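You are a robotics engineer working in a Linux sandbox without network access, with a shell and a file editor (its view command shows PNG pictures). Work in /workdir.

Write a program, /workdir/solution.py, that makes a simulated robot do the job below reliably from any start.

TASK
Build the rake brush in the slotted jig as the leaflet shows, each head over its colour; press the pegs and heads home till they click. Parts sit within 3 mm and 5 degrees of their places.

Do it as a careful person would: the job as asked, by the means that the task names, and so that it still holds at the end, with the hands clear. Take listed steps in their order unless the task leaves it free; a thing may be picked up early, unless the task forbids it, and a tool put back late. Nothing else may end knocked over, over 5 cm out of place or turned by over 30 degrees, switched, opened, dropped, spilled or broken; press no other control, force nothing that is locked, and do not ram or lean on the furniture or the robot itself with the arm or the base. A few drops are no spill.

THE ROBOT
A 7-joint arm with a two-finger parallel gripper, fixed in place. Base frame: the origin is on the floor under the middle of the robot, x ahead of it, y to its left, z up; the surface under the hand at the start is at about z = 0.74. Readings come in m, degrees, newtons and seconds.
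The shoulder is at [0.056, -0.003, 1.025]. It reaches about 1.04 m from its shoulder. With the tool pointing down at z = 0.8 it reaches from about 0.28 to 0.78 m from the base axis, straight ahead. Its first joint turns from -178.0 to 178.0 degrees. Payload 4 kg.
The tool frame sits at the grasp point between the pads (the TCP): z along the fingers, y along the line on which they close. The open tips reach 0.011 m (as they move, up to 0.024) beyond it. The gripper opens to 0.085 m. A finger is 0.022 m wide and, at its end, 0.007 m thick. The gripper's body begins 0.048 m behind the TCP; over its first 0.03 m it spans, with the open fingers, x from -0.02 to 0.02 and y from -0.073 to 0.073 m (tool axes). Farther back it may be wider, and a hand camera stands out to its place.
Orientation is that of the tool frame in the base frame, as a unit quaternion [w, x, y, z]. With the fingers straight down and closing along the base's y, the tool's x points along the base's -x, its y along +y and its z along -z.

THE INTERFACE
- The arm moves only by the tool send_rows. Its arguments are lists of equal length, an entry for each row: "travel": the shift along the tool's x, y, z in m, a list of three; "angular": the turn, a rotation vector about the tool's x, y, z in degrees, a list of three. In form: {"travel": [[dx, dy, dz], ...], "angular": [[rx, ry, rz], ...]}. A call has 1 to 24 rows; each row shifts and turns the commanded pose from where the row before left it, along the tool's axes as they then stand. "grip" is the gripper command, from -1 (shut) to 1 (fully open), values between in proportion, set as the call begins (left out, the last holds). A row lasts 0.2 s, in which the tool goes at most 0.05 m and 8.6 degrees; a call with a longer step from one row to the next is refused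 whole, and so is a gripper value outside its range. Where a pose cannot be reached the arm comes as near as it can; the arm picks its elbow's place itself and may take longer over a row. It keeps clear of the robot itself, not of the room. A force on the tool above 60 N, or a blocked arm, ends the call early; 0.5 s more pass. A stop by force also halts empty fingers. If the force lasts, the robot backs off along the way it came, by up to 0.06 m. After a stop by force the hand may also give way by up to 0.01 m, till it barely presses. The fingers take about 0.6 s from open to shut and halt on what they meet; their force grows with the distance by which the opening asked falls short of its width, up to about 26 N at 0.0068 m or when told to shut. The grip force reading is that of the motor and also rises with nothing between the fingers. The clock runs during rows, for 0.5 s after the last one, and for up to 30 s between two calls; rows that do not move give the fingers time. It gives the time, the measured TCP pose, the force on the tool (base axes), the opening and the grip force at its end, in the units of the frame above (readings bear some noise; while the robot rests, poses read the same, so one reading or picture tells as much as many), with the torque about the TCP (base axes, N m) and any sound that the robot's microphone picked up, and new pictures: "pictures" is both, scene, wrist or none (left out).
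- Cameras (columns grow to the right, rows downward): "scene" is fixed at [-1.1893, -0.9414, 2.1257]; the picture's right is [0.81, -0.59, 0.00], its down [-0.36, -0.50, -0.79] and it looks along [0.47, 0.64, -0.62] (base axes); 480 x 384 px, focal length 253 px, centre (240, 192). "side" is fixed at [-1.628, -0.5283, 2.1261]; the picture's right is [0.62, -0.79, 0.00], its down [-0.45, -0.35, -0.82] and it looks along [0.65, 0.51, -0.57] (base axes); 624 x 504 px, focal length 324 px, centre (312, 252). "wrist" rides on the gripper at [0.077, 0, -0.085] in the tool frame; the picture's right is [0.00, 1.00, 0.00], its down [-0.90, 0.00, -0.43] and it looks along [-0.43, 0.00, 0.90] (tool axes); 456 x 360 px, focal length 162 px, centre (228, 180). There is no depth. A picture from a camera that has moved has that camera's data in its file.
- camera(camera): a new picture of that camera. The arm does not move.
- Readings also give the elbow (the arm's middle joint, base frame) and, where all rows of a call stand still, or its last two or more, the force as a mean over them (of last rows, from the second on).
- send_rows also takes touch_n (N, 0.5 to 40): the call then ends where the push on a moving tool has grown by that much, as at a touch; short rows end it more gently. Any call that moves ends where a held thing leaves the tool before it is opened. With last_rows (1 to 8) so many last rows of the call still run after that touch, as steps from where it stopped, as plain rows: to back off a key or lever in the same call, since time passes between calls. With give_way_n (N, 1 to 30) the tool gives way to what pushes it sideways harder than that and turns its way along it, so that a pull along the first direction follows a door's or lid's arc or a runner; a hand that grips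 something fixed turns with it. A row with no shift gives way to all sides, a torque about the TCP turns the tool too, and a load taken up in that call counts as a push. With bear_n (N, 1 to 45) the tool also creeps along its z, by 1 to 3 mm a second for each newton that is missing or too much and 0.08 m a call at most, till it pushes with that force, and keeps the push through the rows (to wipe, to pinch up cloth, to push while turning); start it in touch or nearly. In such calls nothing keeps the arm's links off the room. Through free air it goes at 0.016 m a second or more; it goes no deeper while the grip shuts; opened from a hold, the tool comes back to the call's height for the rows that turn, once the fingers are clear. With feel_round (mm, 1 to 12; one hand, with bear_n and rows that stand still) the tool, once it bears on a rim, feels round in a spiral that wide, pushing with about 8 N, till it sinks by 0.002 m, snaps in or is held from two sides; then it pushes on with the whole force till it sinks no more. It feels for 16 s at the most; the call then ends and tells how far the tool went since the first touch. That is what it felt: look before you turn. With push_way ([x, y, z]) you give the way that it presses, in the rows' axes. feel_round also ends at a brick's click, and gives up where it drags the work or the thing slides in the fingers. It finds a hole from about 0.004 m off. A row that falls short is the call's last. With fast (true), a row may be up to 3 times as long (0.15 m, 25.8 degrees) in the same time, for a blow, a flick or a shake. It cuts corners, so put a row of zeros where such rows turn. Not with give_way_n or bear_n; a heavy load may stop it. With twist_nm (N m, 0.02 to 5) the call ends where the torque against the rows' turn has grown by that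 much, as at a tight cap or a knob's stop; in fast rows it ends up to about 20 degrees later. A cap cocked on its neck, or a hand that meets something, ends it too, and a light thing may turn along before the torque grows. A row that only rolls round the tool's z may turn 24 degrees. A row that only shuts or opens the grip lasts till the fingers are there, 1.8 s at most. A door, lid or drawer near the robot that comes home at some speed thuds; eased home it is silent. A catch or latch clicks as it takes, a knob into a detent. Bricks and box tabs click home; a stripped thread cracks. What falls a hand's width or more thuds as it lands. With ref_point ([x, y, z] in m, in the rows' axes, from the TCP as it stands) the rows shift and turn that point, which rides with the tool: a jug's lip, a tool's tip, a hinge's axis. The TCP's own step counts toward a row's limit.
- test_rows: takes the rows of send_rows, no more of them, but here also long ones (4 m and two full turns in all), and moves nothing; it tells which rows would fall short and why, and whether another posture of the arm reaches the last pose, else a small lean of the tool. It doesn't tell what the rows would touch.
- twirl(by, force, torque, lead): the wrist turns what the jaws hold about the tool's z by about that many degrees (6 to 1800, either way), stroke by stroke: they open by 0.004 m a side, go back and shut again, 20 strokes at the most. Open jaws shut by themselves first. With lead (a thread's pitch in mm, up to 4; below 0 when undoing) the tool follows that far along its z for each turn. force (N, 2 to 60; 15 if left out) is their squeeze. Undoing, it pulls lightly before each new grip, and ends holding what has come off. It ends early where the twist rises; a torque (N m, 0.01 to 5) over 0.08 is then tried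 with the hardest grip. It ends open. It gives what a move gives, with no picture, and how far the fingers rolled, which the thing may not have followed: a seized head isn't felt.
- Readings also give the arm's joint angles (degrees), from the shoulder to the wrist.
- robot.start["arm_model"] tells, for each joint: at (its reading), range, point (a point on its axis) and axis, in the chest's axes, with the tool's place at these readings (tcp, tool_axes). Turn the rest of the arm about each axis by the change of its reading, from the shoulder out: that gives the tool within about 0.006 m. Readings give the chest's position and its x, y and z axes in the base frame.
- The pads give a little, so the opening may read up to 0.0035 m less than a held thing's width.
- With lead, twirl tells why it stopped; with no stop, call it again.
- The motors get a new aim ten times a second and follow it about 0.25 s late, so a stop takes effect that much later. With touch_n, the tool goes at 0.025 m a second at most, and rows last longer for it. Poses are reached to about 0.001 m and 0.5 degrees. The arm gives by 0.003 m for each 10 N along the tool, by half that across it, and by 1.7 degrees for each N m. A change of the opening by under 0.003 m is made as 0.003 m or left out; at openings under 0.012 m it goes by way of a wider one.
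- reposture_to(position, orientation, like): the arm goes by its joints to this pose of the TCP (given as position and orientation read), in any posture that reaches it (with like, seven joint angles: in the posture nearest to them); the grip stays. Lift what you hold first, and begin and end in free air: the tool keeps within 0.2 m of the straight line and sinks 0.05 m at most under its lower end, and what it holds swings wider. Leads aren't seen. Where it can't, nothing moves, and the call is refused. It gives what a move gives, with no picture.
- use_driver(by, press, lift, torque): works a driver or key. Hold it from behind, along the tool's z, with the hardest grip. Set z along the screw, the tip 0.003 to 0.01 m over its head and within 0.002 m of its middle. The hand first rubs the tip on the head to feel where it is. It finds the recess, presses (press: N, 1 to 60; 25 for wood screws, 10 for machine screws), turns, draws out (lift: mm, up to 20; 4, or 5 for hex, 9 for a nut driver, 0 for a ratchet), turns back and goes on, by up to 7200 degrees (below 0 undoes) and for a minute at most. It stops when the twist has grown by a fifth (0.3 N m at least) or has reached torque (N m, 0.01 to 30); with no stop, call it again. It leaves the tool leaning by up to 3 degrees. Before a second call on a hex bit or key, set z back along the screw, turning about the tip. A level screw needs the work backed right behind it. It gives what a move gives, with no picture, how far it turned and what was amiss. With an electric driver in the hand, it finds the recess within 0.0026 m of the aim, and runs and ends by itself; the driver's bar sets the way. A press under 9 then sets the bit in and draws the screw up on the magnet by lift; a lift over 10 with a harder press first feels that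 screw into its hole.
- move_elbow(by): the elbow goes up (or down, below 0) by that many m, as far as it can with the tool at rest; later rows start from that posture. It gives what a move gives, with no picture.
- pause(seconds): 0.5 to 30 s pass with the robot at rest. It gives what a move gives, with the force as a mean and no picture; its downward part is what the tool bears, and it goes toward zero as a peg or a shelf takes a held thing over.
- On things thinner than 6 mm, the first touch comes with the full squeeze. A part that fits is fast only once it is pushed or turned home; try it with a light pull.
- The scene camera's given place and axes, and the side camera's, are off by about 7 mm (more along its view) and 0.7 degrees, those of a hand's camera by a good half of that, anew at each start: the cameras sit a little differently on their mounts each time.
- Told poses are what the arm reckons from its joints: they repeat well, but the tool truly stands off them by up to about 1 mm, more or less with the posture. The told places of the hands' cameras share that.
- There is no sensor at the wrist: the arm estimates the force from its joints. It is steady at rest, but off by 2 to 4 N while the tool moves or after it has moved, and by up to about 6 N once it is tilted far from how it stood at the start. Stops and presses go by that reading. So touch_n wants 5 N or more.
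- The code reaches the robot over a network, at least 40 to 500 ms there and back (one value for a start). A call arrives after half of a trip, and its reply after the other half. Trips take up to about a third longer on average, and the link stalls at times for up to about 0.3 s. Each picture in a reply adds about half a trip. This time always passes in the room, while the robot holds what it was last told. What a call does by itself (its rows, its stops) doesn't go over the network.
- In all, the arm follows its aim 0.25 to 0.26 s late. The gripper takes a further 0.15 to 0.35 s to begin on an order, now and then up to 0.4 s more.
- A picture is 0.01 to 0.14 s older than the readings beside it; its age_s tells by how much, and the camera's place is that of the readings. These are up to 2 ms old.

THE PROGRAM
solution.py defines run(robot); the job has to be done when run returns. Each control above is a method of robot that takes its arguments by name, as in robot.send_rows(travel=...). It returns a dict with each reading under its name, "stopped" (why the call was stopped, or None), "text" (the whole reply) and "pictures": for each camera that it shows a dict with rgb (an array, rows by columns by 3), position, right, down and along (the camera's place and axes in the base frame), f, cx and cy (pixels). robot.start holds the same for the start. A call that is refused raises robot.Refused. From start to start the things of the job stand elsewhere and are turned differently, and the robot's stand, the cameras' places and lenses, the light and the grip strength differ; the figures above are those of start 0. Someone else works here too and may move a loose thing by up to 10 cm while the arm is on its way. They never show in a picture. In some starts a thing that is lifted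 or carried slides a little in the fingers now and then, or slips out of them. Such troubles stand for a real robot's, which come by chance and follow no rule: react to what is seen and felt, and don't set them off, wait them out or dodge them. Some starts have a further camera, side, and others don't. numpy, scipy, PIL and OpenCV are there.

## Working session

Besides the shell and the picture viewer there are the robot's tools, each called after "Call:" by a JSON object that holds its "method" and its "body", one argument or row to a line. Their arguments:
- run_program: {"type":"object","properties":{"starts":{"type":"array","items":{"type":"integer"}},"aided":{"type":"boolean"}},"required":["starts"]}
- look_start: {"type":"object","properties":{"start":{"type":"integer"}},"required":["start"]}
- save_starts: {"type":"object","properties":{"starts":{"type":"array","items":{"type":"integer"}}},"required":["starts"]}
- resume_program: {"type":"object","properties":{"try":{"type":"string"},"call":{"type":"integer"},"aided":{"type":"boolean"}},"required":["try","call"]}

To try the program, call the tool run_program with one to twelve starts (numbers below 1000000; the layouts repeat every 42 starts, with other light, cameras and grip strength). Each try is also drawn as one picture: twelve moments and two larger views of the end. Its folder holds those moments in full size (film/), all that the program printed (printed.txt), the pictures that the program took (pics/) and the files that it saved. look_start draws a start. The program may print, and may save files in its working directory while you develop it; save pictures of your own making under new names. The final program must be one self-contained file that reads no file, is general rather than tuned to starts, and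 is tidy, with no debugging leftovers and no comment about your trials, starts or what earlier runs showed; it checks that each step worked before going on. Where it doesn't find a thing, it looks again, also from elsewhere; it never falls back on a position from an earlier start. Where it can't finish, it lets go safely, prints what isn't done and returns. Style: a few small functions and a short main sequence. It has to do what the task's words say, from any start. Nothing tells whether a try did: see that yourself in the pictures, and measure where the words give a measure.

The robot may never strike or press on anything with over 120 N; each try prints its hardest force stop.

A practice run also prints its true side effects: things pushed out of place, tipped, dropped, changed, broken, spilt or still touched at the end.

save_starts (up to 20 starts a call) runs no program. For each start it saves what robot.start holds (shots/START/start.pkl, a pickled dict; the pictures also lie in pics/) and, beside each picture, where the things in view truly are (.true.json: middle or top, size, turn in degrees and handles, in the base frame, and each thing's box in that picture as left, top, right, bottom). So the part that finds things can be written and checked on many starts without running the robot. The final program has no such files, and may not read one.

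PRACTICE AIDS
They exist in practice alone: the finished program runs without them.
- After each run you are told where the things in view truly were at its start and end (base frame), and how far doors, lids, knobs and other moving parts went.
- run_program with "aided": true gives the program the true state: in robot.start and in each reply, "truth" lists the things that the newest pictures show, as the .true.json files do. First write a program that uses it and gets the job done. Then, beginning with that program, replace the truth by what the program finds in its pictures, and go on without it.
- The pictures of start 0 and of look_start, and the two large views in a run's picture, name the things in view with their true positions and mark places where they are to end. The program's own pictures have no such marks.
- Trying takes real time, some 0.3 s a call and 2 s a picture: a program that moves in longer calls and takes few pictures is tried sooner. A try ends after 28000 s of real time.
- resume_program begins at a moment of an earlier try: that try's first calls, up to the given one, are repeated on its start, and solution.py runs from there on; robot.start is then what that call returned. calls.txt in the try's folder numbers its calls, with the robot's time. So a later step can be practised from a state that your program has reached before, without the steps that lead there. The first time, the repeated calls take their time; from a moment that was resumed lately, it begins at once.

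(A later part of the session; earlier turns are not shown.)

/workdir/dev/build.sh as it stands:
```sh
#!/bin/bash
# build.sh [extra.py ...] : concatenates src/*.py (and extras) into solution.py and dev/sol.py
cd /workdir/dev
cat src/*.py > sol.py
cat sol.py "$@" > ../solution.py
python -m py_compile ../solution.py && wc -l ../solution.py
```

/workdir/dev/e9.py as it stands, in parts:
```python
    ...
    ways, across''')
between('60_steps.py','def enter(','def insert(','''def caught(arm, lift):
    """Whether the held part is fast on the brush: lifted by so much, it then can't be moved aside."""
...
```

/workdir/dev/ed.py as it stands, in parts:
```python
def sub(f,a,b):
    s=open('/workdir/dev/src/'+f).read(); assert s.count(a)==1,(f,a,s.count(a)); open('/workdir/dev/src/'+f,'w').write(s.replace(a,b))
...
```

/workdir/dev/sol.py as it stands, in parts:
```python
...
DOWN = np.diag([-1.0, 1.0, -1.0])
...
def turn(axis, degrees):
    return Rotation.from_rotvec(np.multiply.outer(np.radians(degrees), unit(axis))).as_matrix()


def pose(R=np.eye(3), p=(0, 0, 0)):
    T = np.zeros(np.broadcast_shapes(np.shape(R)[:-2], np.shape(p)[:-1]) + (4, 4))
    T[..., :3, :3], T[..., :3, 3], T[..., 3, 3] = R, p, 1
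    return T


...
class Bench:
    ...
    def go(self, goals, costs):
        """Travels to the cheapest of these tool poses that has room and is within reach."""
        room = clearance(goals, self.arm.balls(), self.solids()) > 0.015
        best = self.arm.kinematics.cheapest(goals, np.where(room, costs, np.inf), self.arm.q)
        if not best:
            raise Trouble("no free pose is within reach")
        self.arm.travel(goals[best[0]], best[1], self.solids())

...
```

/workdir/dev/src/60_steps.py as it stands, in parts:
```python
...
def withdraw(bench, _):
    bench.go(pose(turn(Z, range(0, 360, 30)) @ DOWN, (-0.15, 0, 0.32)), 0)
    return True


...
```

Call:
{"method": "run_program", "body": {
  "starts": [37,38,39,40,41,78,2000,3001]
}}

```text
start 37: the program ran to its end; ended at 1201 s after 694 calls; force stops 0; side effects: none; picture: runs/050_start37/film.png
truly, at the start (base frame, m): brush stock middle [0.462, 0.062, 0.751], turned -97.0 degrees; brush yoke middle [0.454, -0.24, 0.745], turned -169.0 degrees; short cane middle [0.637, 0.122, 0.778], turned -90.0 degrees; short cane middle [0.637, 0.081, 0.778], turned -90.0 degrees; short cane middle [0.637, 0.04, 0.778], turned -90.0 degrees; short cane middle [0.637, -0.001, 0.778], turned -90.0 degrees; short cane middle [0.637, -0.042, 0.778], turned -90.0 degrees; flax brush head middle [0.487, -0.396, 0.749], turned -1.0 degrees; pine brush head middle [0.533, -0.319, 0.749], turned -161.0 degrees; rush brush head middle [0.609, -0.329, 0.761], turned -134.0 degrees; heather brush head middle [0.371, -0.187, 0.749], turned -108.0 degrees; hemp brush head middle [0.474, -0.304, 0.749], turned 6.0 degrees; rake brush leaflet middle [0.793, -0.14, 0.873], turned -89.0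 degrees; madder ink bottle middle [0.46, -0.54, 0.775], turned -95.0 degrees; walnut ink bottle middle [0.56, -0.555, 0.775], turned -86.0 degrees
truly, at the end (base frame, m): brush stock middle [0.57, -0.15, 0.802], turned -90.0 degrees; brush yoke middle [0.57, -0.15, 0.868], turned -90.0 degrees; short cane middle [0.57, -0.106, 0.875], turned -102.0 degrees; short cane middle [0.57, -0.128, 0.875], turned -102.0 degrees; short cane middle [0.57, -0.15, 0.875], turned -101.0 degrees; short cane middle [0.57, -0.172, 0.875], turned -101.0 degrees; short cane middle [0.571, -0.194, 0.875], turned -95.0 degrees; flax brush head middle [0.57, -0.107, 0.928], turned 91.0 degrees; pine brush head middle [0.57, -0.128, 0.928], turned 90.0 degrees; rush brush head middle [0.57, -0.15, 0.928], turned 119.0 degrees; heather brush head middle [0.57, -0.172, 0.928], turned 89.0 degrees; hemp brush head middle [0.57, -0.194, 0.928], turned 91.0 degrees; locking peg middle [0.57, -0.084, 0.866], turned 119.0 degrees; locking peg middle [0.57, -0.216, 0.866], turned 114.0 degrees; rake brush leaflet middle [0.793, -0.14, 0.873], turned -89.0 degrees
Trying again: the arm was stopped: the held thing left the tool; the commanded pose is now the measured one.
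Trying again: the peg didn't go in.
The brush is built.
calls 694 t 1201 mounted 14 clicks 7 parked peg rush [peg 16 [2.0, -2.0]] peg peg cpu 165

start 38: the program ran to its end; ended at 1468 s after 783 calls; force stops 0; side effects: none; picture: runs/050_start38/film.png
truly, at the start (base frame, m): brush stock middle [0.444, 0.013, 0.751], turned -75.0 degrees; brush yoke middle [0.462, -0.479, 0.745], turned 164.0 degrees; short cane middle [0.637, 0.072, 0.778], turned -90.0 degrees; short cane middle [0.637, 0.031, 0.778], turned -90.0 degrees; short cane middle [0.637, -0.01, 0.778], turned -90.0 degrees; short cane middle [0.637, -0.051, 0.778], turned -90.0 degrees; short cane middle [0.637, -0.092, 0.778], turned -90.0 degrees; flax brush head middle [0.488, -0.24, 0.749], turned -95.0 degrees; pine brush head middle [0.412, -0.261, 0.749], turned -22.0 degrees; rush brush head middle [0.642, -0.272, 0.749], turned 146.0 degrees; heather brush head middle [0.379, -0.374, 0.749], turned -142.0 degrees; hemp brush head middle [0.495, -0.327, 0.749], turned -142.0 degrees; locking peg middle [0.544, -0.312, 0.746], turned -53.0 degrees; locking peg middle [0.516, 0.142, 0.746], turned -88.0 degrees; rake brush leaflet middle [0.794, -0.2, 0.873], turned -90.0 degrees; twine bridle middle [0.46, 0.185, 0.749], turned -90.0 degrees
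truly, at the end (base frame, m): brush stock middle [0.57, -0.2, 0.802], turned -90.0 degrees; brush yoke middle [0.571, -0.2, 0.868], turned -90.0 degrees; short cane middle [0.571, -0.156, 0.875], turned -85.0 degrees; short cane middle [0.571, -0.178, 0.875], turned -100.0 degrees; short cane middle [0.571, -0.2, 0.875], turned -93.0 degrees; short cane middle [0.571, -0.222, 0.875], turned -93.0 degrees; short cane middle [0.571, -0.244, 0.875], turned -123.0 degrees; pine brush head middle [0.57, -0.178, 0.928], turned 91.0 degrees; rush brush head middle [0.57, -0.2, 0.928], turned 101.0 degrees; heather brush head middle [0.57, -0.222, 0.928], turned 91.0 degrees; hemp brush head middle [0.57, -0.244, 0.928], turned 91.0 degrees; locking peg middle [0.57, -0.266, 0.866], turned -86.0 degrees; locking peg middle [0.57, -0.134, 0.866], turned 89.0 degrees; rake brush leaflet middle [0.794, -0.2, 0.873], turned -90.0 degrees
Trying again: the arm was stopped: the held thing left the tool; the commanded pose is now the measured one.
Trying again: the arm was stopped: the held thing left the tool; the commanded pose is now the measured one.
Trying again: a part slipped out of the fingers.
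Trying again: the fingers missed the cane.
The brush is built.
calls 783 t 1468 mounted 14 clicks 7 parked peg rush cane cane cpu 278

start 39: the program ran to its end; ended at 993 s after 603 calls; force stops 0; side effects: none; picture: runs/050_start39/film.png
truly, at the start (base frame, m): brush stock middle [0.457, 0.064, 0.751], turned -102.0 degrees; brush yoke middle [0.661, -0.349, 0.745], turned 92.0 degrees; short cane middle [0.637, 0.172, 0.778], turned -90.0 degrees; short cane middle [0.637, 0.131, 0.778], turned -90.0 degrees; short cane middle [0.637, 0.09, 0.778], turned -90.0 degrees; pine brush head middle [0.449, -0.132, 0.749], turned 21.0 degrees; rush brush head middle [0.63, -0.423, 0.749], turned -17.0 degrees; heather brush head middle [0.519, -0.242, 0.749], turned 63.0 degrees; hemp brush head middle [0.387, -0.207, 0.749], turned -179.0 degrees; locking peg middle [0.408, -0.088, 0.746], turned -108.0 degrees; madder ink bottle middle [0.46, -0.49, 0.775], turned -95.0 degrees; walnut ink bottle middle [0.56, -0.505, 0.775], turned -86.0 degrees; woad ink bottle middle [0.46, -0.565, 0.775], turned -84.0 degrees
truly, at the end (base frame, m): brush stock middle [0.57, -0.1, 0.802], turned -90.0 degrees; brush yoke middle [0.57, -0.101, 0.868], turned 90.0 degrees; short cane middle [0.57, -0.056, 0.875], turned -90.0 degrees; short cane middle [0.571, -0.078, 0.875], turned -90.0 degrees; short cane middle [0.571, -0.1, 0.875], turned -91.0 degrees; short cane middle [0.571, -0.122, 0.875], turned 180.0 degrees; short cane middle [0.57, -0.144, 0.875], turned -1.0 degrees; flax brush head middle [0.57, -0.055, 0.928], turned 117.0 degrees; pine brush head middle [0.57, -0.077, 0.928], turned 90.0 degrees; rush brush head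 middle [0.57, -0.1, 0.928], turned 135.0 degrees; heather brush head middle [0.57, -0.122, 0.928], turned 74.0 degrees; hemp brush head middle [0.57, -0.145, 0.928], turned 89.0 degrees; locking peg middle [0.57, -0.034, 0.866], turned 55.0 degrees; locking peg middle [0.57, -0.166, 0.865], turned -122.0 degrees; rake brush leaflet middle [0.794, -0.073, 0.873], turned -90.0 degrees
Trying again: the stock doesn't go home.
Trying again: the arm was stopped: the held thing left the tool; the commanded pose is now the measured one.
The brush is built.
calls 603 t 993 mounted 14 clicks 7 parked [stoc 16 [2.0, -0.0]] peg cpu 120

start 40: the program ran to its end; ended at 820 s after 498 calls; force stops 0; side effects: none; picture: runs/050_start40/film.png
truly, at the start (base frame, m): brush stock middle [0.427, -0.015, 0.751], turned -94.0 degrees; brush yoke middle [0.428, -0.345, 0.745], turned 55.0 degrees; short cane middle [0.637, 0.122, 0.778], turned -90.0 degrees; short cane middle [0.637, 0.081, 0.778], turned -90.0 degrees; short cane middle [0.637, 0.04, 0.778], turned -90.0 degrees; short cane middle [0.637, -0.001, 0.778], turned -90.0 degrees; short cane middle [0.637, -0.042, 0.778], turned -90.0 degrees; flax brush head middle [0.447, -0.397, 0.749], turned 88.0 degrees; pine brush head middle [0.547, -0.269, 0.749], turned 25.0 degrees; rush brush head middle [0.53, -0.333, 0.749], turned -70.0 degrees; heather brush head middle [0.648, -0.214, 0.749], turned -154.0 degrees; hemp brush head middle [0.505, -0.251, 0.749], turned -144.0 degrees; locking peg middle [0.39, -0.175, 0.746], turned 115.0 degrees; locking peg middle [0.436, 0.144, 0.746], turned -55.0 degrees; madder ink bottle middle [0.46, -0.54, 0.775], turned -95.0 degrees; walnut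 ink bottle middle [0.56, -0.555, 0.775], turned -86.0 degrees
truly, at the end (base frame, m): brush stock middle [0.57, -0.15, 0.802], turned -90.0 degrees; brush yoke middle [0.571, -0.15, 0.868], turned 90.0 degrees; short cane middle [0.571, -0.106, 0.875], turned -89.0 degrees; short cane middle [0.571, -0.128, 0.875], turned -89.0 degrees; flax brush head middle [0.571, -0.106, 0.928], turned 90.0 degrees; pine brush head middle [0.57, -0.128, 0.928], turned 38.0 degrees; rush brush head middle [0.57, -0.15, 0.928], turned 90.0 degrees; heather brush head middle [0.57, -0.172, 0.928], turned 90.0 degrees; hemp brush head middle [0.571, -0.194, 0.928], turned 105.0 degrees; locking peg middle [0.57, -0.216, 0.866], turned -118.0 degrees; locking peg middle [0.57, -0.084, 0.866], turned 90.0 degrees; rake brush leaflet middle [0.799, -0.157, 0.873], turned -90.0 degrees
The brush is built.
calls 498 t 820 mounted 14 clicks 7 parked cpu 78

start 41: the program ran to its end; ended at 935 s after 569 calls; force stops 0; side effects: none; picture: runs/050_start41/film.png
truly, at the start (base frame, m): brush stock middle [0.407, 0.128, 0.751], turned -89.0 degrees; brush yoke middle [0.634, -0.384, 0.745], turned 27.0 degrees; short cane middle [0.587, 0.222, 0.778], turned -90.0 degrees; short cane middle [0.587, 0.181, 0.778], turned -90.0 degrees; pine brush head middle [0.394, -0.241, 0.749], turned -25.0 degrees; rush brush head middle [0.602, -0.038, 0.749], turned 178.0 degrees; heather brush head middle [0.415, -0.068, 0.749], turned 33.0 degrees; hemp brush head middle [0.613, -0.358, 0.755], turned -174.0 degrees; locking peg middle [0.492, 0.304, 0.746], turned 89.0 degrees; locking peg middle [0.441, -0.179, 0.746], turned 171.0 degrees; brass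 collar middle [0.41, 0.41, 0.751], turned -90.0 degrees; twine bridle middle [0.41, 0.335, 0.749], turned -90.0 degrees; clamp ring middle [0.41, 0.49, 0.744], turned -90.0 degrees; new tuft middle [0.51, 0.38, 0.777], turned -90.0 degrees
truly, at the end (base frame, m): brush stock middle [0.52, -0.05, 0.802], turned 90.0 degrees; brush yoke middle [0.52, -0.05, 0.868], turned 90.0 degrees; short cane middle [0.52, -0.006, 0.875], turned -91.0 degrees; short cane middle [0.52, -0.094, 0.875], turned -3.0 degrees; flax brush head middle [0.52, -0.005, 0.928], turned 104.0 degrees; pine brush head middle [0.52, -0.028, 0.928], turned 87.0 degrees; rush brush head middle [0.52, -0.05, 0.928], turned 98.0 degrees; heather brush head middle [0.52, -0.072, 0.928], turned 88.0 degrees; hemp brush head middle [0.52, -0.095, 0.928], turned -98.0 degrees; locking peg middle [0.52, -0.116, 0.866], turned -125.0 degrees; locking peg middle [0.52, 0.016, 0.866], turned 122.0 degrees; rake brush leaflet middle [0.744, -0.05, 0.873], turned -90.0 degrees
The brush is built.
calls 564 t 935 mounted 14 clicks 7 parked peg flax hemp cpu 91

start 78: the program ran to its end; ended at 1095 s after 575 calls; force stops 0; side effects: none; picture: runs/050_start78/film.png
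truly, at the start (base frame, m): brush stock middle [0.562, 0.075, 0.751], turned -77.0 degrees; brush yoke middle [0.551, -0.448, 0.745], turned -156.0 degrees; pine brush head middle [0.693, -0.495, 0.749], turned 39.0 degrees; rush brush head middle [0.559, -0.368, 0.749], turned 109.0 degrees; heather brush head middle [0.529, -0.225, 0.749], turned -145.0 degrees; hemp brush head middle [0.603, -0.355, 0.749], turned 13.0 degrees; locking peg middle [0.596, -0.257, 0.746], turned -106.0 degrees; madder ink bottle middle [0.56, -0.54, 0.775], turned -95.0 degrees; woad ink bottle middle [0.56, -0.615, 0.775], turned -84.0 degrees
truly, at the end (base frame, m): brush stock middle [0.67, -0.15, 0.802], turned -90.0 degrees; brush yoke middle [0.67, -0.151, 0.868], turned -90.0 degrees; short cane middle [0.67, -0.106, 0.875], turned -180.0 degrees; short cane middle [0.67, -0.128, 0.875], turned -179.0 degrees; short cane middle [0.67, -0.151, 0.875], turned 179.0 degrees; short cane middle [0.671, -0.172, 0.875], turned -92.0 degrees; short cane middle [0.671, -0.194, 0.875], turned -89.0 degrees; flax brush head middle [0.67, -0.107, 0.928], turned 89.0 degrees; pine brush head middle [0.67, -0.128, 0.928], turned -147.0 degrees; rush brush head middle [0.67, -0.15, 0.928], turned 91.0 degrees; heather brush head middle [0.67, -0.173, 0.928], turned 92.0 degrees; hemp brush head middle [0.67, -0.194, 0.928], turned 91.0 degrees; locking peg middle [0.67, -0.216, 0.866], turned -143.0 degrees; locking peg middle [0.67, -0.084, 0.866], turned 119.0 degrees; rake brush leaflet middle [0.888, -0.135, 0.873], turned -92.0 degrees
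Trying again: the fingers missed the pine head.
The brush is built.
calls 575 t 1095 mounted 14 clicks 7 parked peg peg cpu 97

start 2000: the program ran to its end; ended at 1179 s after 671 calls; force stops 0; side effects: none; picture: runs/050_start2000/film.png
truly, at the start (base frame, m): brush stock middle [0.58, 0.135, 0.751], turned -83.0 degrees; brush yoke middle [0.569, -0.308, 0.745], turned 94.0 degrees; flax brush head middle [0.628, -0.313, 0.749], turned 26.0 degrees; pine brush head middle [0.56, -0.123, 0.749], turned -119.0 degrees; rush brush head middle [0.509, -0.224, 0.749], turned 45.0 degrees; heather brush head middle [0.604, -0.136, 0.749], turned -110.0 degrees; madder ink bottle middle [0.56, -0.49, 0.775], turned -95.0 degrees; woad ink bottle middle [0.56, -0.565, 0.775], turned -84.0 degrees
truly, at the end (base frame, m): brush stock middle [0.67, -0.1, 0.802], turned -90.0 degrees; brush yoke middle [0.67, -0.1, 0.868], turned 90.0 degrees; short cane middle [0.67, -0.056, 0.875], turned -178.0 degrees; short cane middle [0.67, -0.078, 0.875], turned -179.0 degrees; short cane middle [0.67, -0.1, 0.875], turned -180.0 degrees; short cane middle [0.671, -0.122, 0.875], turned 177.0 degrees; short cane middle [0.671, -0.144, 0.875], turned -107.0 degrees; flax brush head middle [0.67, -0.056, 0.928], turned -106.0 degrees; pine brush head middle [0.67, -0.078, 0.928], turned 91.0 degrees; rush brush head middle [0.67, -0.1, 0.928], turned 90.0 degrees; heather brush head middle [0.67, -0.123, 0.928], turned 101.0 degrees; hemp brush head middle [0.67, -0.144, 0.928], turned 77.0 degrees; locking peg middle [0.67, -0.166, 0.867], turned -151.0 degrees; locking peg middle [0.67, -0.034, 0.866], turned 72.0 degrees
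Trying again: the arm was stopped: the held thing left the tool; the commanded pose is now the measured one.
The brush is built.
calls 671 t 1179 mounted 14 clicks 7 parked peg hemp heat SHOVE SHOVE cpu 171

start 3001: the program ran to its end; ended at 1166 s after 596 calls; force stops 0; side effects: none; picture: runs/050_start3001/film.png
truly, at the start (base frame, m): brush stock middle [0.437, 0.211, 0.751], turned -39.0 degrees; brush yoke middle [0.721, -0.081, 0.745], turned -114.0 degrees; short cane middle [0.506, 0.395, 0.778], turned -45.0 degrees; short cane middle [0.535, 0.366, 0.778], turned -45.0 degrees; short cane middle [0.564, 0.337, 0.778], turned -45.0 degrees; short cane middle [0.593, 0.308, 0.778], turned -45.0 degrees; short cane middle [0.622, 0.279, 0.778], turned -45.0 degrees; flax brush head middle [0.596, -0.047, 0.749], turned -166.0 degrees; pine brush head middle [0.882, -0.101, 0.749], turned -93.0 degrees; rush brush head middle [0.701, 0.072, 0.749], turned -64.0 degrees; heather brush head middle [0.718, 0.233, 0.749], turned -22.0 degrees; hemp brush head middle [0.735, -0.038, 0.759], turned 19.0 degrees; locking peg middle [0.61, 0.524, 0.746], turned 23.0 degrees; locking peg middle [0.571, 0.076, 0.746], turned 30.0 degrees
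truly, at the end (base frame, m): brush stock middle [0.651, 0.156, 0.802], turned -45.0 degrees; brush yoke middle [0.651, 0.155, 0.868], turned -45.0 degrees; short cane middle [0.62, 0.187, 0.875], turned -42.0 degrees; short cane middle [0.636, 0.171, 0.875], turned -43.0 degrees; short cane middle [0.651, 0.156, 0.875], turned -44.0 degrees; short cane middle [0.667, 0.14, 0.875], turned -44.0 degrees; short cane middle [0.682, 0.124, 0.875], turned -44.0 degrees; flax brush head middle [0.62, 0.186, 0.928], turned 135.0 degrees; pine brush head middle [0.636, 0.171, 0.928], turned -85.0 degrees; rush brush head middle [0.651, 0.155, 0.928], turned 146.0 degrees; heather brush head middle [0.667, 0.14, 0.928], turned 135.0 degrees; hemp brush head middle [0.683, 0.124, 0.928], turned 145.0 degrees; locking peg middle [0.604, 0.202, 0.866], turned 143.0 degrees; locking peg middle [0.698, 0.109, 0.865], turned -72.0 degrees; rake brush leaflet middle [0.809, 0.314, 0.873], turned -45.0 degrees
Trying again: the arm was stopped: the held thing left the tool; the commanded pose is now the measured one.
The brush is built.
calls 596 t 1166 mounted 14 clicks 7 parked peg rush pine cpu 113
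```

```bash
cd /workdir; cp -r dev/src src_050; awk '/== mount stock/{f=1} /== mount cane/{exit} f{print}' runs/050_start39/log.txt | cut -c1-130 | tail -62; ls runs/050_start38/film; python - <<'E'
import cv2,numpy as np
ims=[cv2.imread(f'/workdir/runs/{r}/film.png')[600:,640:] for r in ('050_start38','049_start32')]
cv2.imwrite('/tmp/z.png',np.hstack(ims))
E
```

```text
   #94 t184 send  [-35.9, -0.5, 119.3] w35.1 [-0.1, -1.4, 0.6]  
   #95 t185 send  [-35.5, -1.0, 159.8] w35.1 [-0.9, -0.8, 0.2]  
  press stock
   #96 t186 send {'grip': -1.0} [-35.5, 0.2, 159.7] w0.0 [-0.0, -0.8, -1.3]  
   #97 t190 repo  [-17.4, 0.3, 181.4] w0.0 [-0.1, 0.1, 0.4]  
   #98 t193 repo  [0.2, 0.4, 202.4] w0.0 [0.1, -1.2, -0.9]  
   #99 t195 send {'touch_n': 6} [0.6, 0.9, 172.3] w0.0 [-1.0, 1.9, 0.7] stopped in row 3: TOUCH; the commanded pose now lies on th
   #100 t196 send  [-0.1, 0.0, 172.0] w0.0 [-0.8, 0.4, 2.5]  
   #101 t197 send  [0.9, 0.1, 171.7] w0.0 [-1.5, 0.7, 5.8]  
   #102 t198 send  [0.6, 1.3, 171.4] w0.0 [-1.1, 0.4, 6.3]  
   #103 t199 send  [1.0, 1.3, 171.1] w0.0 [-0.5, 0.6, 9.2]  
   #104 t200 send  [0.8, 1.3, 220.9] w0.0 [2.4, 0.2, -0.2]  
!! press_home the stock doesn't go home
   #105 t201 send  [0.5, 1.1, 251.0] w0.0 [1.7, -0.2, -1.2]  
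   #106 t202 send {'grip': 1.0} [0.5, 1.1, 250.8] w84.8 [1.6, -0.2, -1.4]  
   #107 t207 repo  [-53.7, 90.3, 220.6] w84.8 [-1.3, 0.6, -1.8]  
   #108 t210 repo  [-107.4, 180.4, 190.0] w84.8 [0.2, -0.0, -0.6]  
   #109 t213 repo  [-162.4, 270.5, 159.8] w84.8 [-0.9, 0.3, -0.4]  
   #110 t214 send  [-162.4, 270.4, 159.6] w84.8 [-0.9, 0.3, -0.3]  
   #111 t219 repo  [-162.3, 90.0, 159.3] w84.8 [-0.7, 0.6, -0.4]  
   #112 t219 send  [-162.2, 90.2, 159.3] w84.8 [-0.7, 0.6, -0.3]  
   #113 t224 repo  [-162.3, -90.1, 159.4] w84.8 [-0.4, 0.5, -0.8]  
   #114 t225 send  [-162.3, -90.0, 159.6] w84.8 [-0.4, 0.5, -0.9]  
   #115 t228 repo  [-162.8, -270.1, 158.6] w84.8 [0.5, 0.4, -0.6]  
   #116 t228 send  [-162.5, -270.2, 159.6] w84.8 [-0.6, 0.9, -1.0]  
   #117 t232 repo  [7.7, -270.2, 159.0] w84.8 [0.0, 1.2, -1.1]  
   #118 t232 send  [7.5, -270.4, 159.5] w84.8 [-0.8, 0.9, -0.8]  
   #119 t236 repo  [7.8, -90.1, 159.5] w84.8 [1.2, -1.4, 1.2]  
   #120 t237 send  [7.8, -90.2, 159.3] w84.8 [1.2, -1.3, 1.2]  
   #121 t240 repo  [7.8, 90.0, 159.5] w84.8 [-0.5, 0.3, -2.2]  
   #122 t241 send  [7.7, 90.0, 159.5] w84.8 [-0.6, 0.3, -2.2]  
   #123 t245 repo  [8.2, 270.1, 159.4] w84.8 [-0.5, -2.8, -1.3]  
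   #124 t246 send  [8.2, 269.7, 159.4] w84.8 [-0.5, -2.9, -1.3]  
leaflet [126.0, 28.0, 0.0]
    fit hemp head 0.71 [-184.0, -107.0, 9.0]
  find hemp head 0.71 [-184.0, -107.0, 9.0] 2.0s
    fit heather head 0.56 [-51.0, -142.0, 9.0]
  find heather head 0.56 [-51.0, -142.0, 9.0] 1.4s
    fit rush head 0.69 [59.0, -324.0, 9.0]
  find rush head 0.69 [59.0, -324.0, 9.0] 1.6s
    fit pine head 0.65 [-120.0, -31.0, 9.0]
  find pine head 0.65 [-120.0, -31.0, 9.0] 1.5s
    fit flax head 0.58 [15.0, -355.0, 9.0]
  find flax head 0.58 [15.0, -355.0, 9.0] 1.3s
    fit yoke 0.76 [90.0, -250.0, 5.0]
  find yoke 0.76 [90.0, -250.0, 5.0] 0.8s
    fit peg 0.75 [-162.0, 11.0, 7.0]
  find peg 0.75 [-162.0, 11.0, 7.0] 0.9s
    fit peg 0.59 [150.0, 293.0, 6.0]
  find peg 0.59 [150.0, 293.0, 6.0] 0.8s
== mount stock
  press stock
   #125 t259 send {'grip': -1.0} [8.2, 269.7, 159.4] w0.0 [-0.5, -2.8, -1.3]  
   #126 t261 repo  [4.3, 134.5, 181.2] w0.0 [-0.2, 2.2, -1.5]  
   #127 t263 repo  [0.4, -0.3, 202.5] w0.0 [-1.6, 0.3, -1.3]  
   #128 t266 send {'touch_n': 6} [0.0, -0.3, 142.3] w0.0 [0.5, 0.3, 0.1]  
   #129 t267 send  [0.5, -0.3, 142.3] w0.0 [0.1, 0.5, 2.9]  
   #130 t268 send  [1.0, -0.0, 142.3] w0.0 [-0.3, -0.9, 5.9]  
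   #131 t269 send  [0.6, -0.0, 142.3] w0.0 [-0.9, -0.5, 8.2]  
   #132 t270 send  [1.1, -0.0, 193.2] w0.0 [0.7, -0.1, -1.8]  
   #133 t271 send  [0.8, -0.2, 223.5] w0.0 [1.2, 1.0, -1.5]  
   #134 t272 send {'grip': 1.0} [1.2, -0.0, 223.3] w85.3 [-0.1, 0.4, -1.0]  
00_0s.png
01_44s.png
02_83s.png
03_163s.png
04_234s.png
05_338s.png
06_475s.png
07_657s.png
08_873s.png
09_1076s.png
10_1261s.png
11_1468s.png
```

View /tmp/z.png

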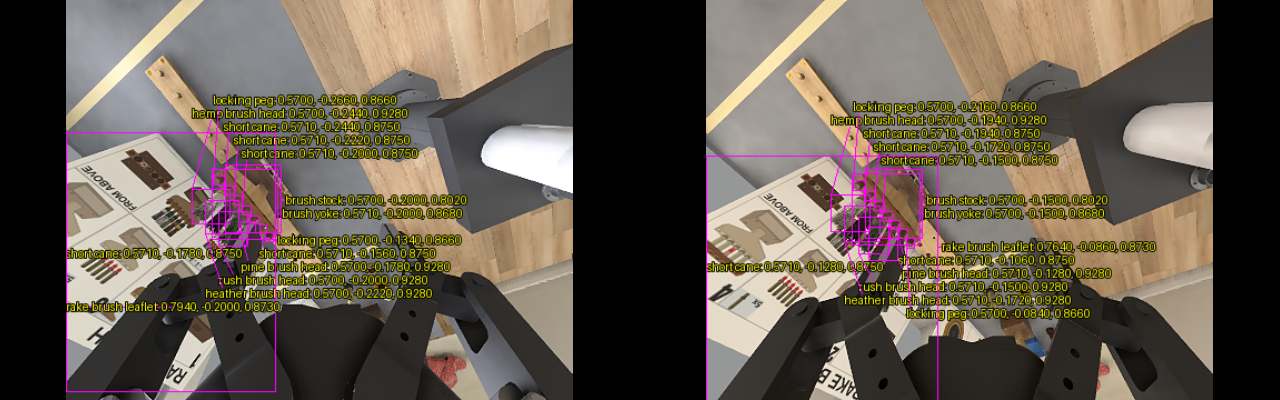

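```bash
cd /workdir/dev; python - <<'E'
from ed import sub
sub('60_steps.py','''    bench.go(pose(turn(Z, range(0, 360, 30)) @ DOWN, (-0.15, 0, 0.32)), 0)
''','''    """Takes the hand clear of the brush, with its camera toward it."""
    spin = np.arange(-150, 181, 30)
    bench.go(pose(turn(Z, spin) @ DOWN, (-0.12, 0, 0.35)), np.abs(spin) / 30)
''')
E
./build.sh debug.py
```

```text
1644 ../solution.py
```

Call:
{"method": "run_program", "body": {
  "starts": [4200,8402,12604,16806,21007,25208,29410,33611]
}}

```text
start 4200: the program ran to its end; ended at 1114 s after 663 calls; force stops 0; side effects: none; picture: runs/051_start4200/film.png
truly, at the start (base frame, m): brush stock middle [0.458, -0.35, 0.751], turned -109.0 degrees; brush yoke middle [0.252, -0.625, 0.745], turned 46.0 degrees; short cane middle [0.678, -0.364, 0.778], turned -135.0 degrees; short cane middle [0.649, -0.393, 0.778], turned -135.0 degrees; short cane middle [0.62, -0.422, 0.778], turned -135.0 degrees; short cane middle [0.591, -0.451, 0.778], turned -135.0 degrees; short cane middle [0.562, -0.48, 0.778], turned -135.0 degrees; flax brush head middle [0.284, -0.687, 0.761], turned 61.0 degrees; pine brush head middle [0.292, -0.791, 0.749], turned 1.0 degrees; rush brush head middle [0.186, -0.591, 0.749], turned 155.0 degrees; heather brush head middle [0.249, -0.81, 0.749], turned 92.0 degrees; hemp brush head middle [0.34, -0.508, 0.749], turned 134.0 degrees; twine bridle middle [0.633, -0.159, 0.749], turned -135.0 degrees
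truly, at the end (base frame, m): brush stock middle [0.438, -0.51, 0.802], turned -135.0 degrees; brush yoke middle [0.438, -0.51, 0.868], turned 45.0 degrees; flax brush head middle [0.47, -0.478, 0.928], turned 31.0 degrees; pine brush head middle [0.454, -0.494, 0.928], turned 15.0 degrees; rush brush head middle [0.438, -0.51, 0.928], turned 45.0 degrees; heather brush head middle [0.422, -0.525, 0.928], turned 21.0 degrees; hemp brush head middle [0.407, -0.541, 0.928], turned -33.0 degrees; locking peg middle [0.391, -0.556, 0.866], turned -154.0 degrees; locking peg middle [0.485, -0.463, 0.866], turned -23.0 degrees; rake brush leaflet middle [0.596, -0.667, 0.873], turned -135.0 degrees
The brush is built.
calls 663 t 1114 mounted 14 clicks 7 parked peg hemp peg heat pine flax cpu 116

start 8402: the program ran to its end; ended at 1119 s after 591 calls; force stops 0; side effects: none; picture: runs/051_start8402/film.png
truly, at the start (base frame, m): brush stock middle [0.462, 0.209, 0.751], turned -105.0 degrees; brush yoke middle [0.472, -0.273, 0.745], turned 15.0 degrees; short cane middle [0.637, 0.272, 0.778], turned -90.0 degrees; short cane middle [0.637, 0.231, 0.778], turned -90.0 degrees; short cane middle [0.637, 0.19, 0.778], turned -90.0 degrees; short cane middle [0.637, 0.149, 0.778], turned -90.0 degrees; short cane middle [0.637, 0.108, 0.778], turned -90.0 degrees; flax brush head middle [0.551, -0.108, 0.756], turned -113.0 degrees; pine brush head middle [0.371, -0.049, 0.749], turned -51.0 degrees; rush brush head middle [0.441, 0.009, 0.749], turned 70.0 degrees; heather brush head middle [0.664, -0.188, 0.749], turned -178.0 degrees; hemp brush head middle [0.611, -0.07, 0.749], turned -2.0 degrees; locking peg middle [0.68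, 0.278, 0.746], turned -136.0 degrees; madder ink bottle middle [0.46, -0.39, 0.775], turned -95.0 degrees; walnut ink bottle middle [0.56, -0.405, 0.775], turned -86.0 degrees; woad ink bottle middle [0.46, -0.465, 0.775], turned -84.0 degrees
truly, at the end (base frame, m): brush stock middle [0.57, 0.0, 0.802], turned -90.0 degrees; brush yoke middle [0.57, 0.0, 0.868], turned 90.0 degrees; flax brush head middle [0.57, 0.045, 0.928], turned 39.0 degrees; pine brush head middle [0.57, 0.022, 0.928], turned 105.0 degrees; rush brush head middle [0.57, 0.0, 0.928], turned 89.0 degrees; heather brush head middle [0.57, -0.022, 0.928], turned 14.0 degrees; hemp brush head middle [0.57, -0.045, 0.928], turned -77.0 degrees; locking peg middle [0.57, 0.066, 0.866], turned 107.0 degrees; locking peg middle [0.57, -0.066, 0.867], turned -146.0 degrees; rake brush leaflet middle [0.798, 0.015, 0.873], turned -89.0 degrees
The brush is built.
calls 591 t 1119 mounted 14 clicks 7 parked peg hemp peg flax cpu 117

start 12604: the program ran to its end; ended at 1237 s after 691 calls; force stops 0; side effects: none; picture: runs/051_start12604/film.png
truly, at the start (base frame, m): brush stock middle [0.56, 0.153, 0.751], turned -71.0 degrees; brush yoke middle [0.529, -0.308, 0.745], turned -133.0 degrees; short cane middle [0.737, 0.222, 0.778], turned -90.0 degrees; short cane middle [0.737, 0.181, 0.778], turned -90.0 degrees; short cane middle [0.737, 0.14, 0.778], turned -90.0 degrees; short cane middle [0.737, 0.099, 0.778], turned -90.0 degrees; short cane middle [0.737, 0.058, 0.778], turned -90.0 degrees; flax brush head middle [0.531, -0.011, 0.749], turned -117.0 degrees; pine brush head middle [0.761, -0.37, 0.749], turned 102.0 degrees; rush brush head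 middle [0.618, -0.282, 0.749], turned 69.0 degrees; heather brush head middle [0.57, 0.004, 0.749], turned 46.0 degrees; hemp brush head middle [0.692, -0.395, 0.749], turned -90.0 degrees; locking peg middle [0.511, -0.134, 0.746], turned 134.0 degrees; twine bridle middle [0.56, 0.335, 0.749], turned -90.0 degrees; brass collar middle [0.56, 0.41, 0.751], turned -90.0 degrees; clamp ring middle [0.56, 0.49, 0.744], turned -90.0 degrees
truly, at the end (base frame, m): brush stock middle [0.67, -0.05, 0.802], turned -90.0 degrees; brush yoke middle [0.67, -0.05, 0.868], turned -90.0 degrees; flax brush head middle [0.67, -0.007, 0.928], turned 75.0 degrees; pine brush head middle [0.67, -0.028, 0.928], turned 58.0 degrees; rush brush head middle [0.67, -0.05, 0.928], turned 91.0 degrees; heather brush head middle [0.67, -0.072, 0.928], turned 91.0 degrees; hemp brush head middle [0.67, -0.094, 0.928], turned -71.0 degrees; locking peg middle [0.67, 0.016, 0.866], turned 107.0 degrees; locking peg middle [0.67, -0.116, 0.866], turned -112.0 degrees; rake brush leaflet middle [0.871, -0.066, 0.873], turned -93.0 degrees
Trying again: the arm was stopped: the held thing left the tool; the commanded pose is now the measured one.
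Trying again: the arm was stopped: the held thing left the tool; the commanded pose is now the measured one.
The brush is built.
calls 691 t 1237 mounted 14 clicks 7 parked cane peg pine cpu 192

start 16806: the program ran to its end; ended at 930 s after 553 calls; force stops 0; side effects: none; picture: runs/051_start16806/film.png
truly, at the start (base frame, m): brush stock middle [0.461, 0.12, 0.751], turned -90.0 degrees; brush yoke middle [0.494, -0.059, 0.745], turned 84.0 degrees; short cane middle [0.637, 0.222, 0.778], turned -90.0 degrees; short cane middle [0.637, 0.181, 0.778], turned -90.0 degrees; short cane middle [0.637, 0.14, 0.778], turned -90.0 degrees; short cane middle [0.637, 0.099, 0.778], turned -90.0 degrees; short cane middle [0.637, 0.058, 0.778], turned -90.0 degrees; flax brush head middle [0.509, -0.332, 0.749], turned 43.0 degrees; pine brush head middle [0.526, -0.383, 0.749], turned 123.0 degrees; rush brush head middle [0.505, -0.221, 0.749], turned -105.0 degrees; heather brush head middle [0.548, 0.05, 0.749], turned 103.0 degrees; hemp brush head middle [0.406, -0.204, 0.749], turned 99.0 degrees; locking peg middle [0.391, 0.012, 0.746], turned -48.0 degrees; locking peg middle [0.406, -0.1, 0.746], turned -64.0 degrees; twine bridle middle [0.46, 0.335, 0.749], turned -90.0 degrees; new tuft middle [0.56, 0.38, 0.777], turned -90.0 degrees
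truly, at the end (base frame, m): brush stock middle [0.57, -0.05, 0.802], turned -90.0 degrees; brush yoke middle [0.57, -0.05, 0.868], turned 90.0 degrees; flax brush head middle [0.57, -0.007, 0.928], turned 89.0 degrees; pine brush head middle [0.571, -0.028, 0.928], turned 88.0 degrees; rush brush head middle [0.571, -0.05, 0.928], turned 91.0 degrees; heather brush head middle [0.571, -0.072, 0.928], turned 75.0 degrees; hemp brush head middle [0.57, -0.094, 0.928], turned 91.0 degrees; locking peg middle [0.57, 0.016, 0.866], turned 125.0 degrees; locking peg middle [0.57, -0.116, 0.866], turned -120.0 degrees; rake brush leaflet middle [0.778, 0.031, 0.873], turned -86.0 degrees
The brush is built.
calls 552 t 930 mounted 14 clicks 7 parked heat peg cpu 88

start 21007: the program ran to its end; ended at 1120 s after 563 calls; force stops 0; side effects: none; picture: runs/051_start21007/film.png
truly, at the start (base frame, m): brush stock middle [0.399, 0.039, 0.751], turned -91.0 degrees; brush yoke middle [0.407, -0.289, 0.745], turned -143.0 degrees; short cane middle [0.587, 0.122, 0.778], turned -90.0 degrees; short cane middle [0.587, 0.081, 0.778], turned -90.0 degrees; short cane middle [0.587, 0.04, 0.778], turned -90.0 degrees; short cane middle [0.587, -0.001, 0.778], turned -90.0 degrees; short cane middle [0.587, -0.042, 0.778], turned -90.0 degrees; flax brush head middle [0.435, -0.108, 0.749], turned 41.0 degrees; pine brush head middle [0.381, -0.12, 0.749], turned -129.0 degrees; rush brush head middle [0.598, -0.471, 0.749], turned -144.0 degrees; heather brush head middle [0.323, -0.296, 0.749], turned -83.0 degrees; hemp brush head middle [0.524, -0.484, 0.749], turned -140.0 degrees; locking peg middle [0.492, -0.291, 0.746], turned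 -65.0 degrees; rake brush leaflet middle [0.73, -0.147, 0.873], turned -91.0 degrees; madder ink bottle middle [0.41, -0.54, 0.775], turned -95.0 degrees; walnut ink bottle middle [0.51, -0.555, 0.775], turned -86.0 degrees
truly, at the end (base frame, m): brush stock middle [0.52, -0.15, 0.802], turned -90.0 degrees; brush yoke middle [0.52, -0.15, 0.868], turned -90.0 degrees; flax brush head middle [0.521, -0.106, 0.928], turned 88.0 degrees; pine brush head middle [0.52, -0.128, 0.928], turned 91.0 degrees; rush brush head middle [0.521, -0.15, 0.928], turned 106.0 degrees; heather brush head middle [0.52, -0.173, 0.928], turned 104.0 degrees; hemp brush head middle [0.52, -0.194, 0.928], turned 93.0 degrees; locking peg middle [0.52, -0.084, 0.866], turned 76.0 degrees; locking peg middle [0.52, -0.216, 0.866], turned -42.0 degrees; rake brush leaflet middle [0.73, -0.147, 0.873], turned -91.0 degrees
The brush is built.
calls 563 t 1120 mounted 14 clicks 7 parked peg peg rush cpu 107

start 25208: the program ran to its end; ended at 1009 s after 523 calls; force stops 0; side effects: none; picture: runs/051_start25208/film.png
truly, at the start (base frame, m): brush stock middle [0.483, -0.039, 0.751], turned -92.0 degrees; brush yoke middle [0.422, -0.306, 0.745], turned 92.0 degrees; short cane middle [0.687, 0.122, 0.778], turned -90.0 degrees; short cane middle [0.687, 0.081, 0.778], turned -90.0 degrees; flax brush head middle [0.505, -0.38, 0.749], turned -13.0 degrees; pine brush head middle [0.571, -0.248, 0.749], turned 109.0 degrees; rush brush head middle [0.521, -0.247, 0.749], turned -52.0 degrees; heather brush head middle [0.587, -0.42, 0.749], turned 64.0 degrees; hemp brush head middle [0.457, -0.352, 0.755], turned 60.0 degrees; locking peg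 middle [0.479, -0.16, 0.746], turned 69.0 degrees; madder ink bottle middle [0.51, -0.54, 0.775], turned -95.0 degrees; woad ink bottle middle [0.51, -0.615, 0.775], turned -84.0 degrees; walnut ink bottle middle [0.61, -0.555, 0.775], turned -86.0 degrees
truly, at the end (base frame, m): brush stock middle [0.62, -0.15, 0.802], turned -90.0 degrees; brush yoke middle [0.62, -0.15, 0.868], turned 90.0 degrees; short cane middle [0.62, -0.15, 0.875], turned -90.0 degrees; flax brush head middle [0.62, -0.105, 0.928], turned 34.0 degrees; pine brush head middle [0.62, -0.128, 0.928], turned 89.0 degrees; rush brush head middle [0.62, -0.15, 0.928], turned 91.0 degrees; heather brush head middle [0.62, -0.172, 0.928], turned 88.0 degrees; hemp brush head middle [0.62, -0.194, 0.928], turned 104.0 degrees; locking peg middle [0.62, -0.216, 0.866], turned -122.0 degrees; locking peg middle [0.62, -0.084, 0.865], turned 120.0 degrees; rake brush leaflet middle [0.82, -0.147, 0.873], turned -90.0 degrees
The brush is built.
calls 523 t 1009 mounted 14 clicks 7 parked hemp cpu 97

start 29410: the program ran to its end; ended at 1026 s after 584 calls; force stops 0; side effects: none; picture: runs/051_start29410/film.png
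truly, at the start (base frame, m): brush stock middle [0.615, 0.136, 0.751], turned -91.0 degrees; brush yoke middle [0.757, -0.244, 0.745], turned -89.0 degrees; short cane middle [0.737, 0.172, 0.778], turned -90.0 degrees; short cane middle [0.737, 0.131, 0.778], turned -90.0 degrees; short cane middle [0.737, 0.008, 0.778], turned -90.0 degrees; flax brush head middle [0.504, -0.279, 0.749], turned 155.0 degrees; pine brush head middle [0.745, -0.129, 0.749], turned 54.0 degrees; rush brush head middle [0.557, -0.344, 0.749], turned 69.0 degrees; heather brush head middle [0.588, -0.254, 0.749], turned 10.0 degrees; hemp brush head middle [0.544, -0.108, 0.749], turned 49.0 degrees; locking peg middle [0.72, 0.242, 0.746], turned 124.0 degrees; locking peg middle [0.664, -0.207, 0.746], turned 84.0 degrees; rake brush leaflet middle [0.889, -0.083, 0.873], turned -89.0 degrees; madder ink bottle middle [0.56, -0.49, 0.775], turned -95.0 degrees
truly, at the end (base frame, m): brush stock middle [0.67, -0.1, 0.802], turned -90.0 degrees; brush yoke middle [0.67, -0.1, 0.868], turned -90.0 degrees; flax brush head middle [0.67, -0.056, 0.928], turned 89.0 degrees; pine brush head middle [0.67, -0.077, 0.928], turned -161.0 degrees; rush brush head middle [0.67, -0.1, 0.928], turned 91.0 degrees; heather brush head middle [0.67, -0.122, 0.928], turned 89.0 degrees; hemp brush head middle [0.67, -0.144, 0.928], turned 93.0 degrees; locking peg middle [0.67, -0.034, 0.865], turned 155.0 degrees; locking peg middle [0.67, -0.166, 0.867], turned -95.0 degrees; rake brush leaflet middle [0.889, -0.083, 0.873], turned -89.0 degrees
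The brush is built.
calls 584 t 1026 mounted 14 clicks 7 parked peg pine peg [peg 13 [-1.0, 1.0]] cpu 94

start 33611: the program ran to its end; ended at 1254 s after 710 calls; force stops 0; side effects: none; picture: runs/051_start33611/film.png
truly, at the start (base frame, m): brush stock middle [0.512, -0.044, 0.751], turned -98.0 degrees; brush yoke middle [0.762, -0.552, 0.745], turned 4.0 degrees; short cane middle [0.687, 0.072, 0.778], turned -90.0 degrees; short cane middle [0.687, 0.031, 0.778], turned -90.0 degrees; short cane middle [0.687, -0.01, 0.778], turned -90.0 degrees; short cane middle [0.687, -0.051, 0.778], turned -90.0 degrees; short cane middle [0.687, -0.092, 0.778], turned -90.0 degrees; flax brush head middle [0.535, -0.476, 0.749], turned -101.0 degrees; pine brush head middle [0.722, -0.39, 0.749], turned -33.0 degrees; rush brush head middle [0.507, -0.295, 0.749], turned -168.0 degrees; heather brush head middle [0.445, -0.247, 0.749], turned -14.0 degrees; hemp brush head middle [0.699, -0.14, 0.749], turned 154.0 degrees; locking peg middle [0.706, -0.242, 0.746], turned -118.0 degrees; rake brush leaflet middle [0.844, -0.2, 0.873], turned -90.0 degrees; twine bridle middle [0.51, 0.185, 0.749], turned -90.0 degrees; new tuft middle [0.61, 0.23, 0.777], turned -90.0 degrees
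truly, at the end (base frame, m): brush stock middle [0.62, -0.2, 0.802], turned -90.0 degrees; brush yoke middle [0.62, -0.201, 0.868], turned -90.0 degrees; flax brush head middle [0.62, -0.157, 0.928], turned 90.0 degrees; pine brush head middle [0.62, -0.179, 0.928], turned 126.0 degrees; rush brush head middle [0.62, -0.2, 0.928], turned 89.0 degrees; heather brush head middle [0.62, -0.222, 0.928], turned 91.0 degrees; hemp brush head middle [0.62, -0.244, 0.928], turned 104.0 degrees; locking peg middle [0.62, -0.134, 0.866], turned 102.0 degrees; locking peg middle [0.62, -0.266, 0.866], turned -152.0 degrees; rake brush leaflet middle [0.844, -0.2, 0.873], turned -90.0 degrees
Trying again: the peg didn't go in.
The brush is built.
calls 710 t 1254 mounted 14 clicks 7 parked peg peg hemp SHOVE [peg 14 [-0.0, -1.0]] pine cpu 198
```

```bash
cd /workdir/dev; cp -r src ../src_051; ./build.sh; awk 'length>120' ../solution.py; grep -n "#" ../solution.py | grep -v "# -----"; grep -n "open(\|import\|print(" ../solution.py; python - <<'E'
import ast,re,collections
s=open('/workdir/solution.py').read(); t=ast.parse(s)
names=[n.name for n in ast.walk(t) if isinstance(n,(ast.FunctionDef,ast.ClassDef))]+[x.id for n in t.body if isinstance(n,ast.Assign) for tg in n.targets for x in ast.walk(tg) if isinstance(x,ast.Name)]
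print('unused',[n for n in names if len(re.findall(r'\b'+n+r'\b',s))<2])
print(sorted(((n.end_lineno-n.lineno+1,n.name) for n in ast.walk(t) if isinstance(n,ast.FunctionDef)),reverse=True)[:6])
E
```

```text
1558 ../solution.py
163:# width: between the pads; grippable: the stretch that they may take, best at "balance". Then heights of the lower
164:# end: as it meets its place (entry), once it is surely in (inside), as the fingers let go, and in the finished brush.
606:# Log brightness, warmth and greenness relative to the mat; spreads of brightness, along and across the hue.
628:    burnt = shade[..., 3] > 0.5  # The red is at the camera's limit there, and may truly be stronger.
675:        expected += sum(3 * likelihood(4 * self.shade, stuff) for stuff in own)  # rims, half mixed with the mat
854:# A hold is the part's pose in the tool frame once the fingers have shut; a gape is their opening before that.
1011:    best, drop = None, 0.006 if part.pose[2, 2] < -0.7 else 0.0005  # Upended, it is held too deep to be set right down.
1388:    if kind in HEADS:  # A head that stays high and loose sits askew, and would only jam under a push.
1498:        except Lost:  # It may have fallen into its place; pressing there will tell.
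7:from collections import namedtuple
8:from itertools import islice
10:import cv2
11:import numpy as np
12:from numpy.linalg import inv, norm
13:from scipy.optimize import linear_sum_assignment
14:from scipy.spatial.transform import Rotation
1222:            print(f"Looking again: {trouble}.")
1524:            print(f"Trying again: {trouble}.")
1545:        print(f"Nothing is built: {trouble}.")
1558:    print(f"Not in place: {', '.join(undone)}." if undone else "The brush is built.")
unused []
[(31, 'plan_move'), (31, 'likely_places'), (30, 'rate_shoves'), (27, 'guess_bench'), (27, 'enter'), (26, 'fit_edges')]
```

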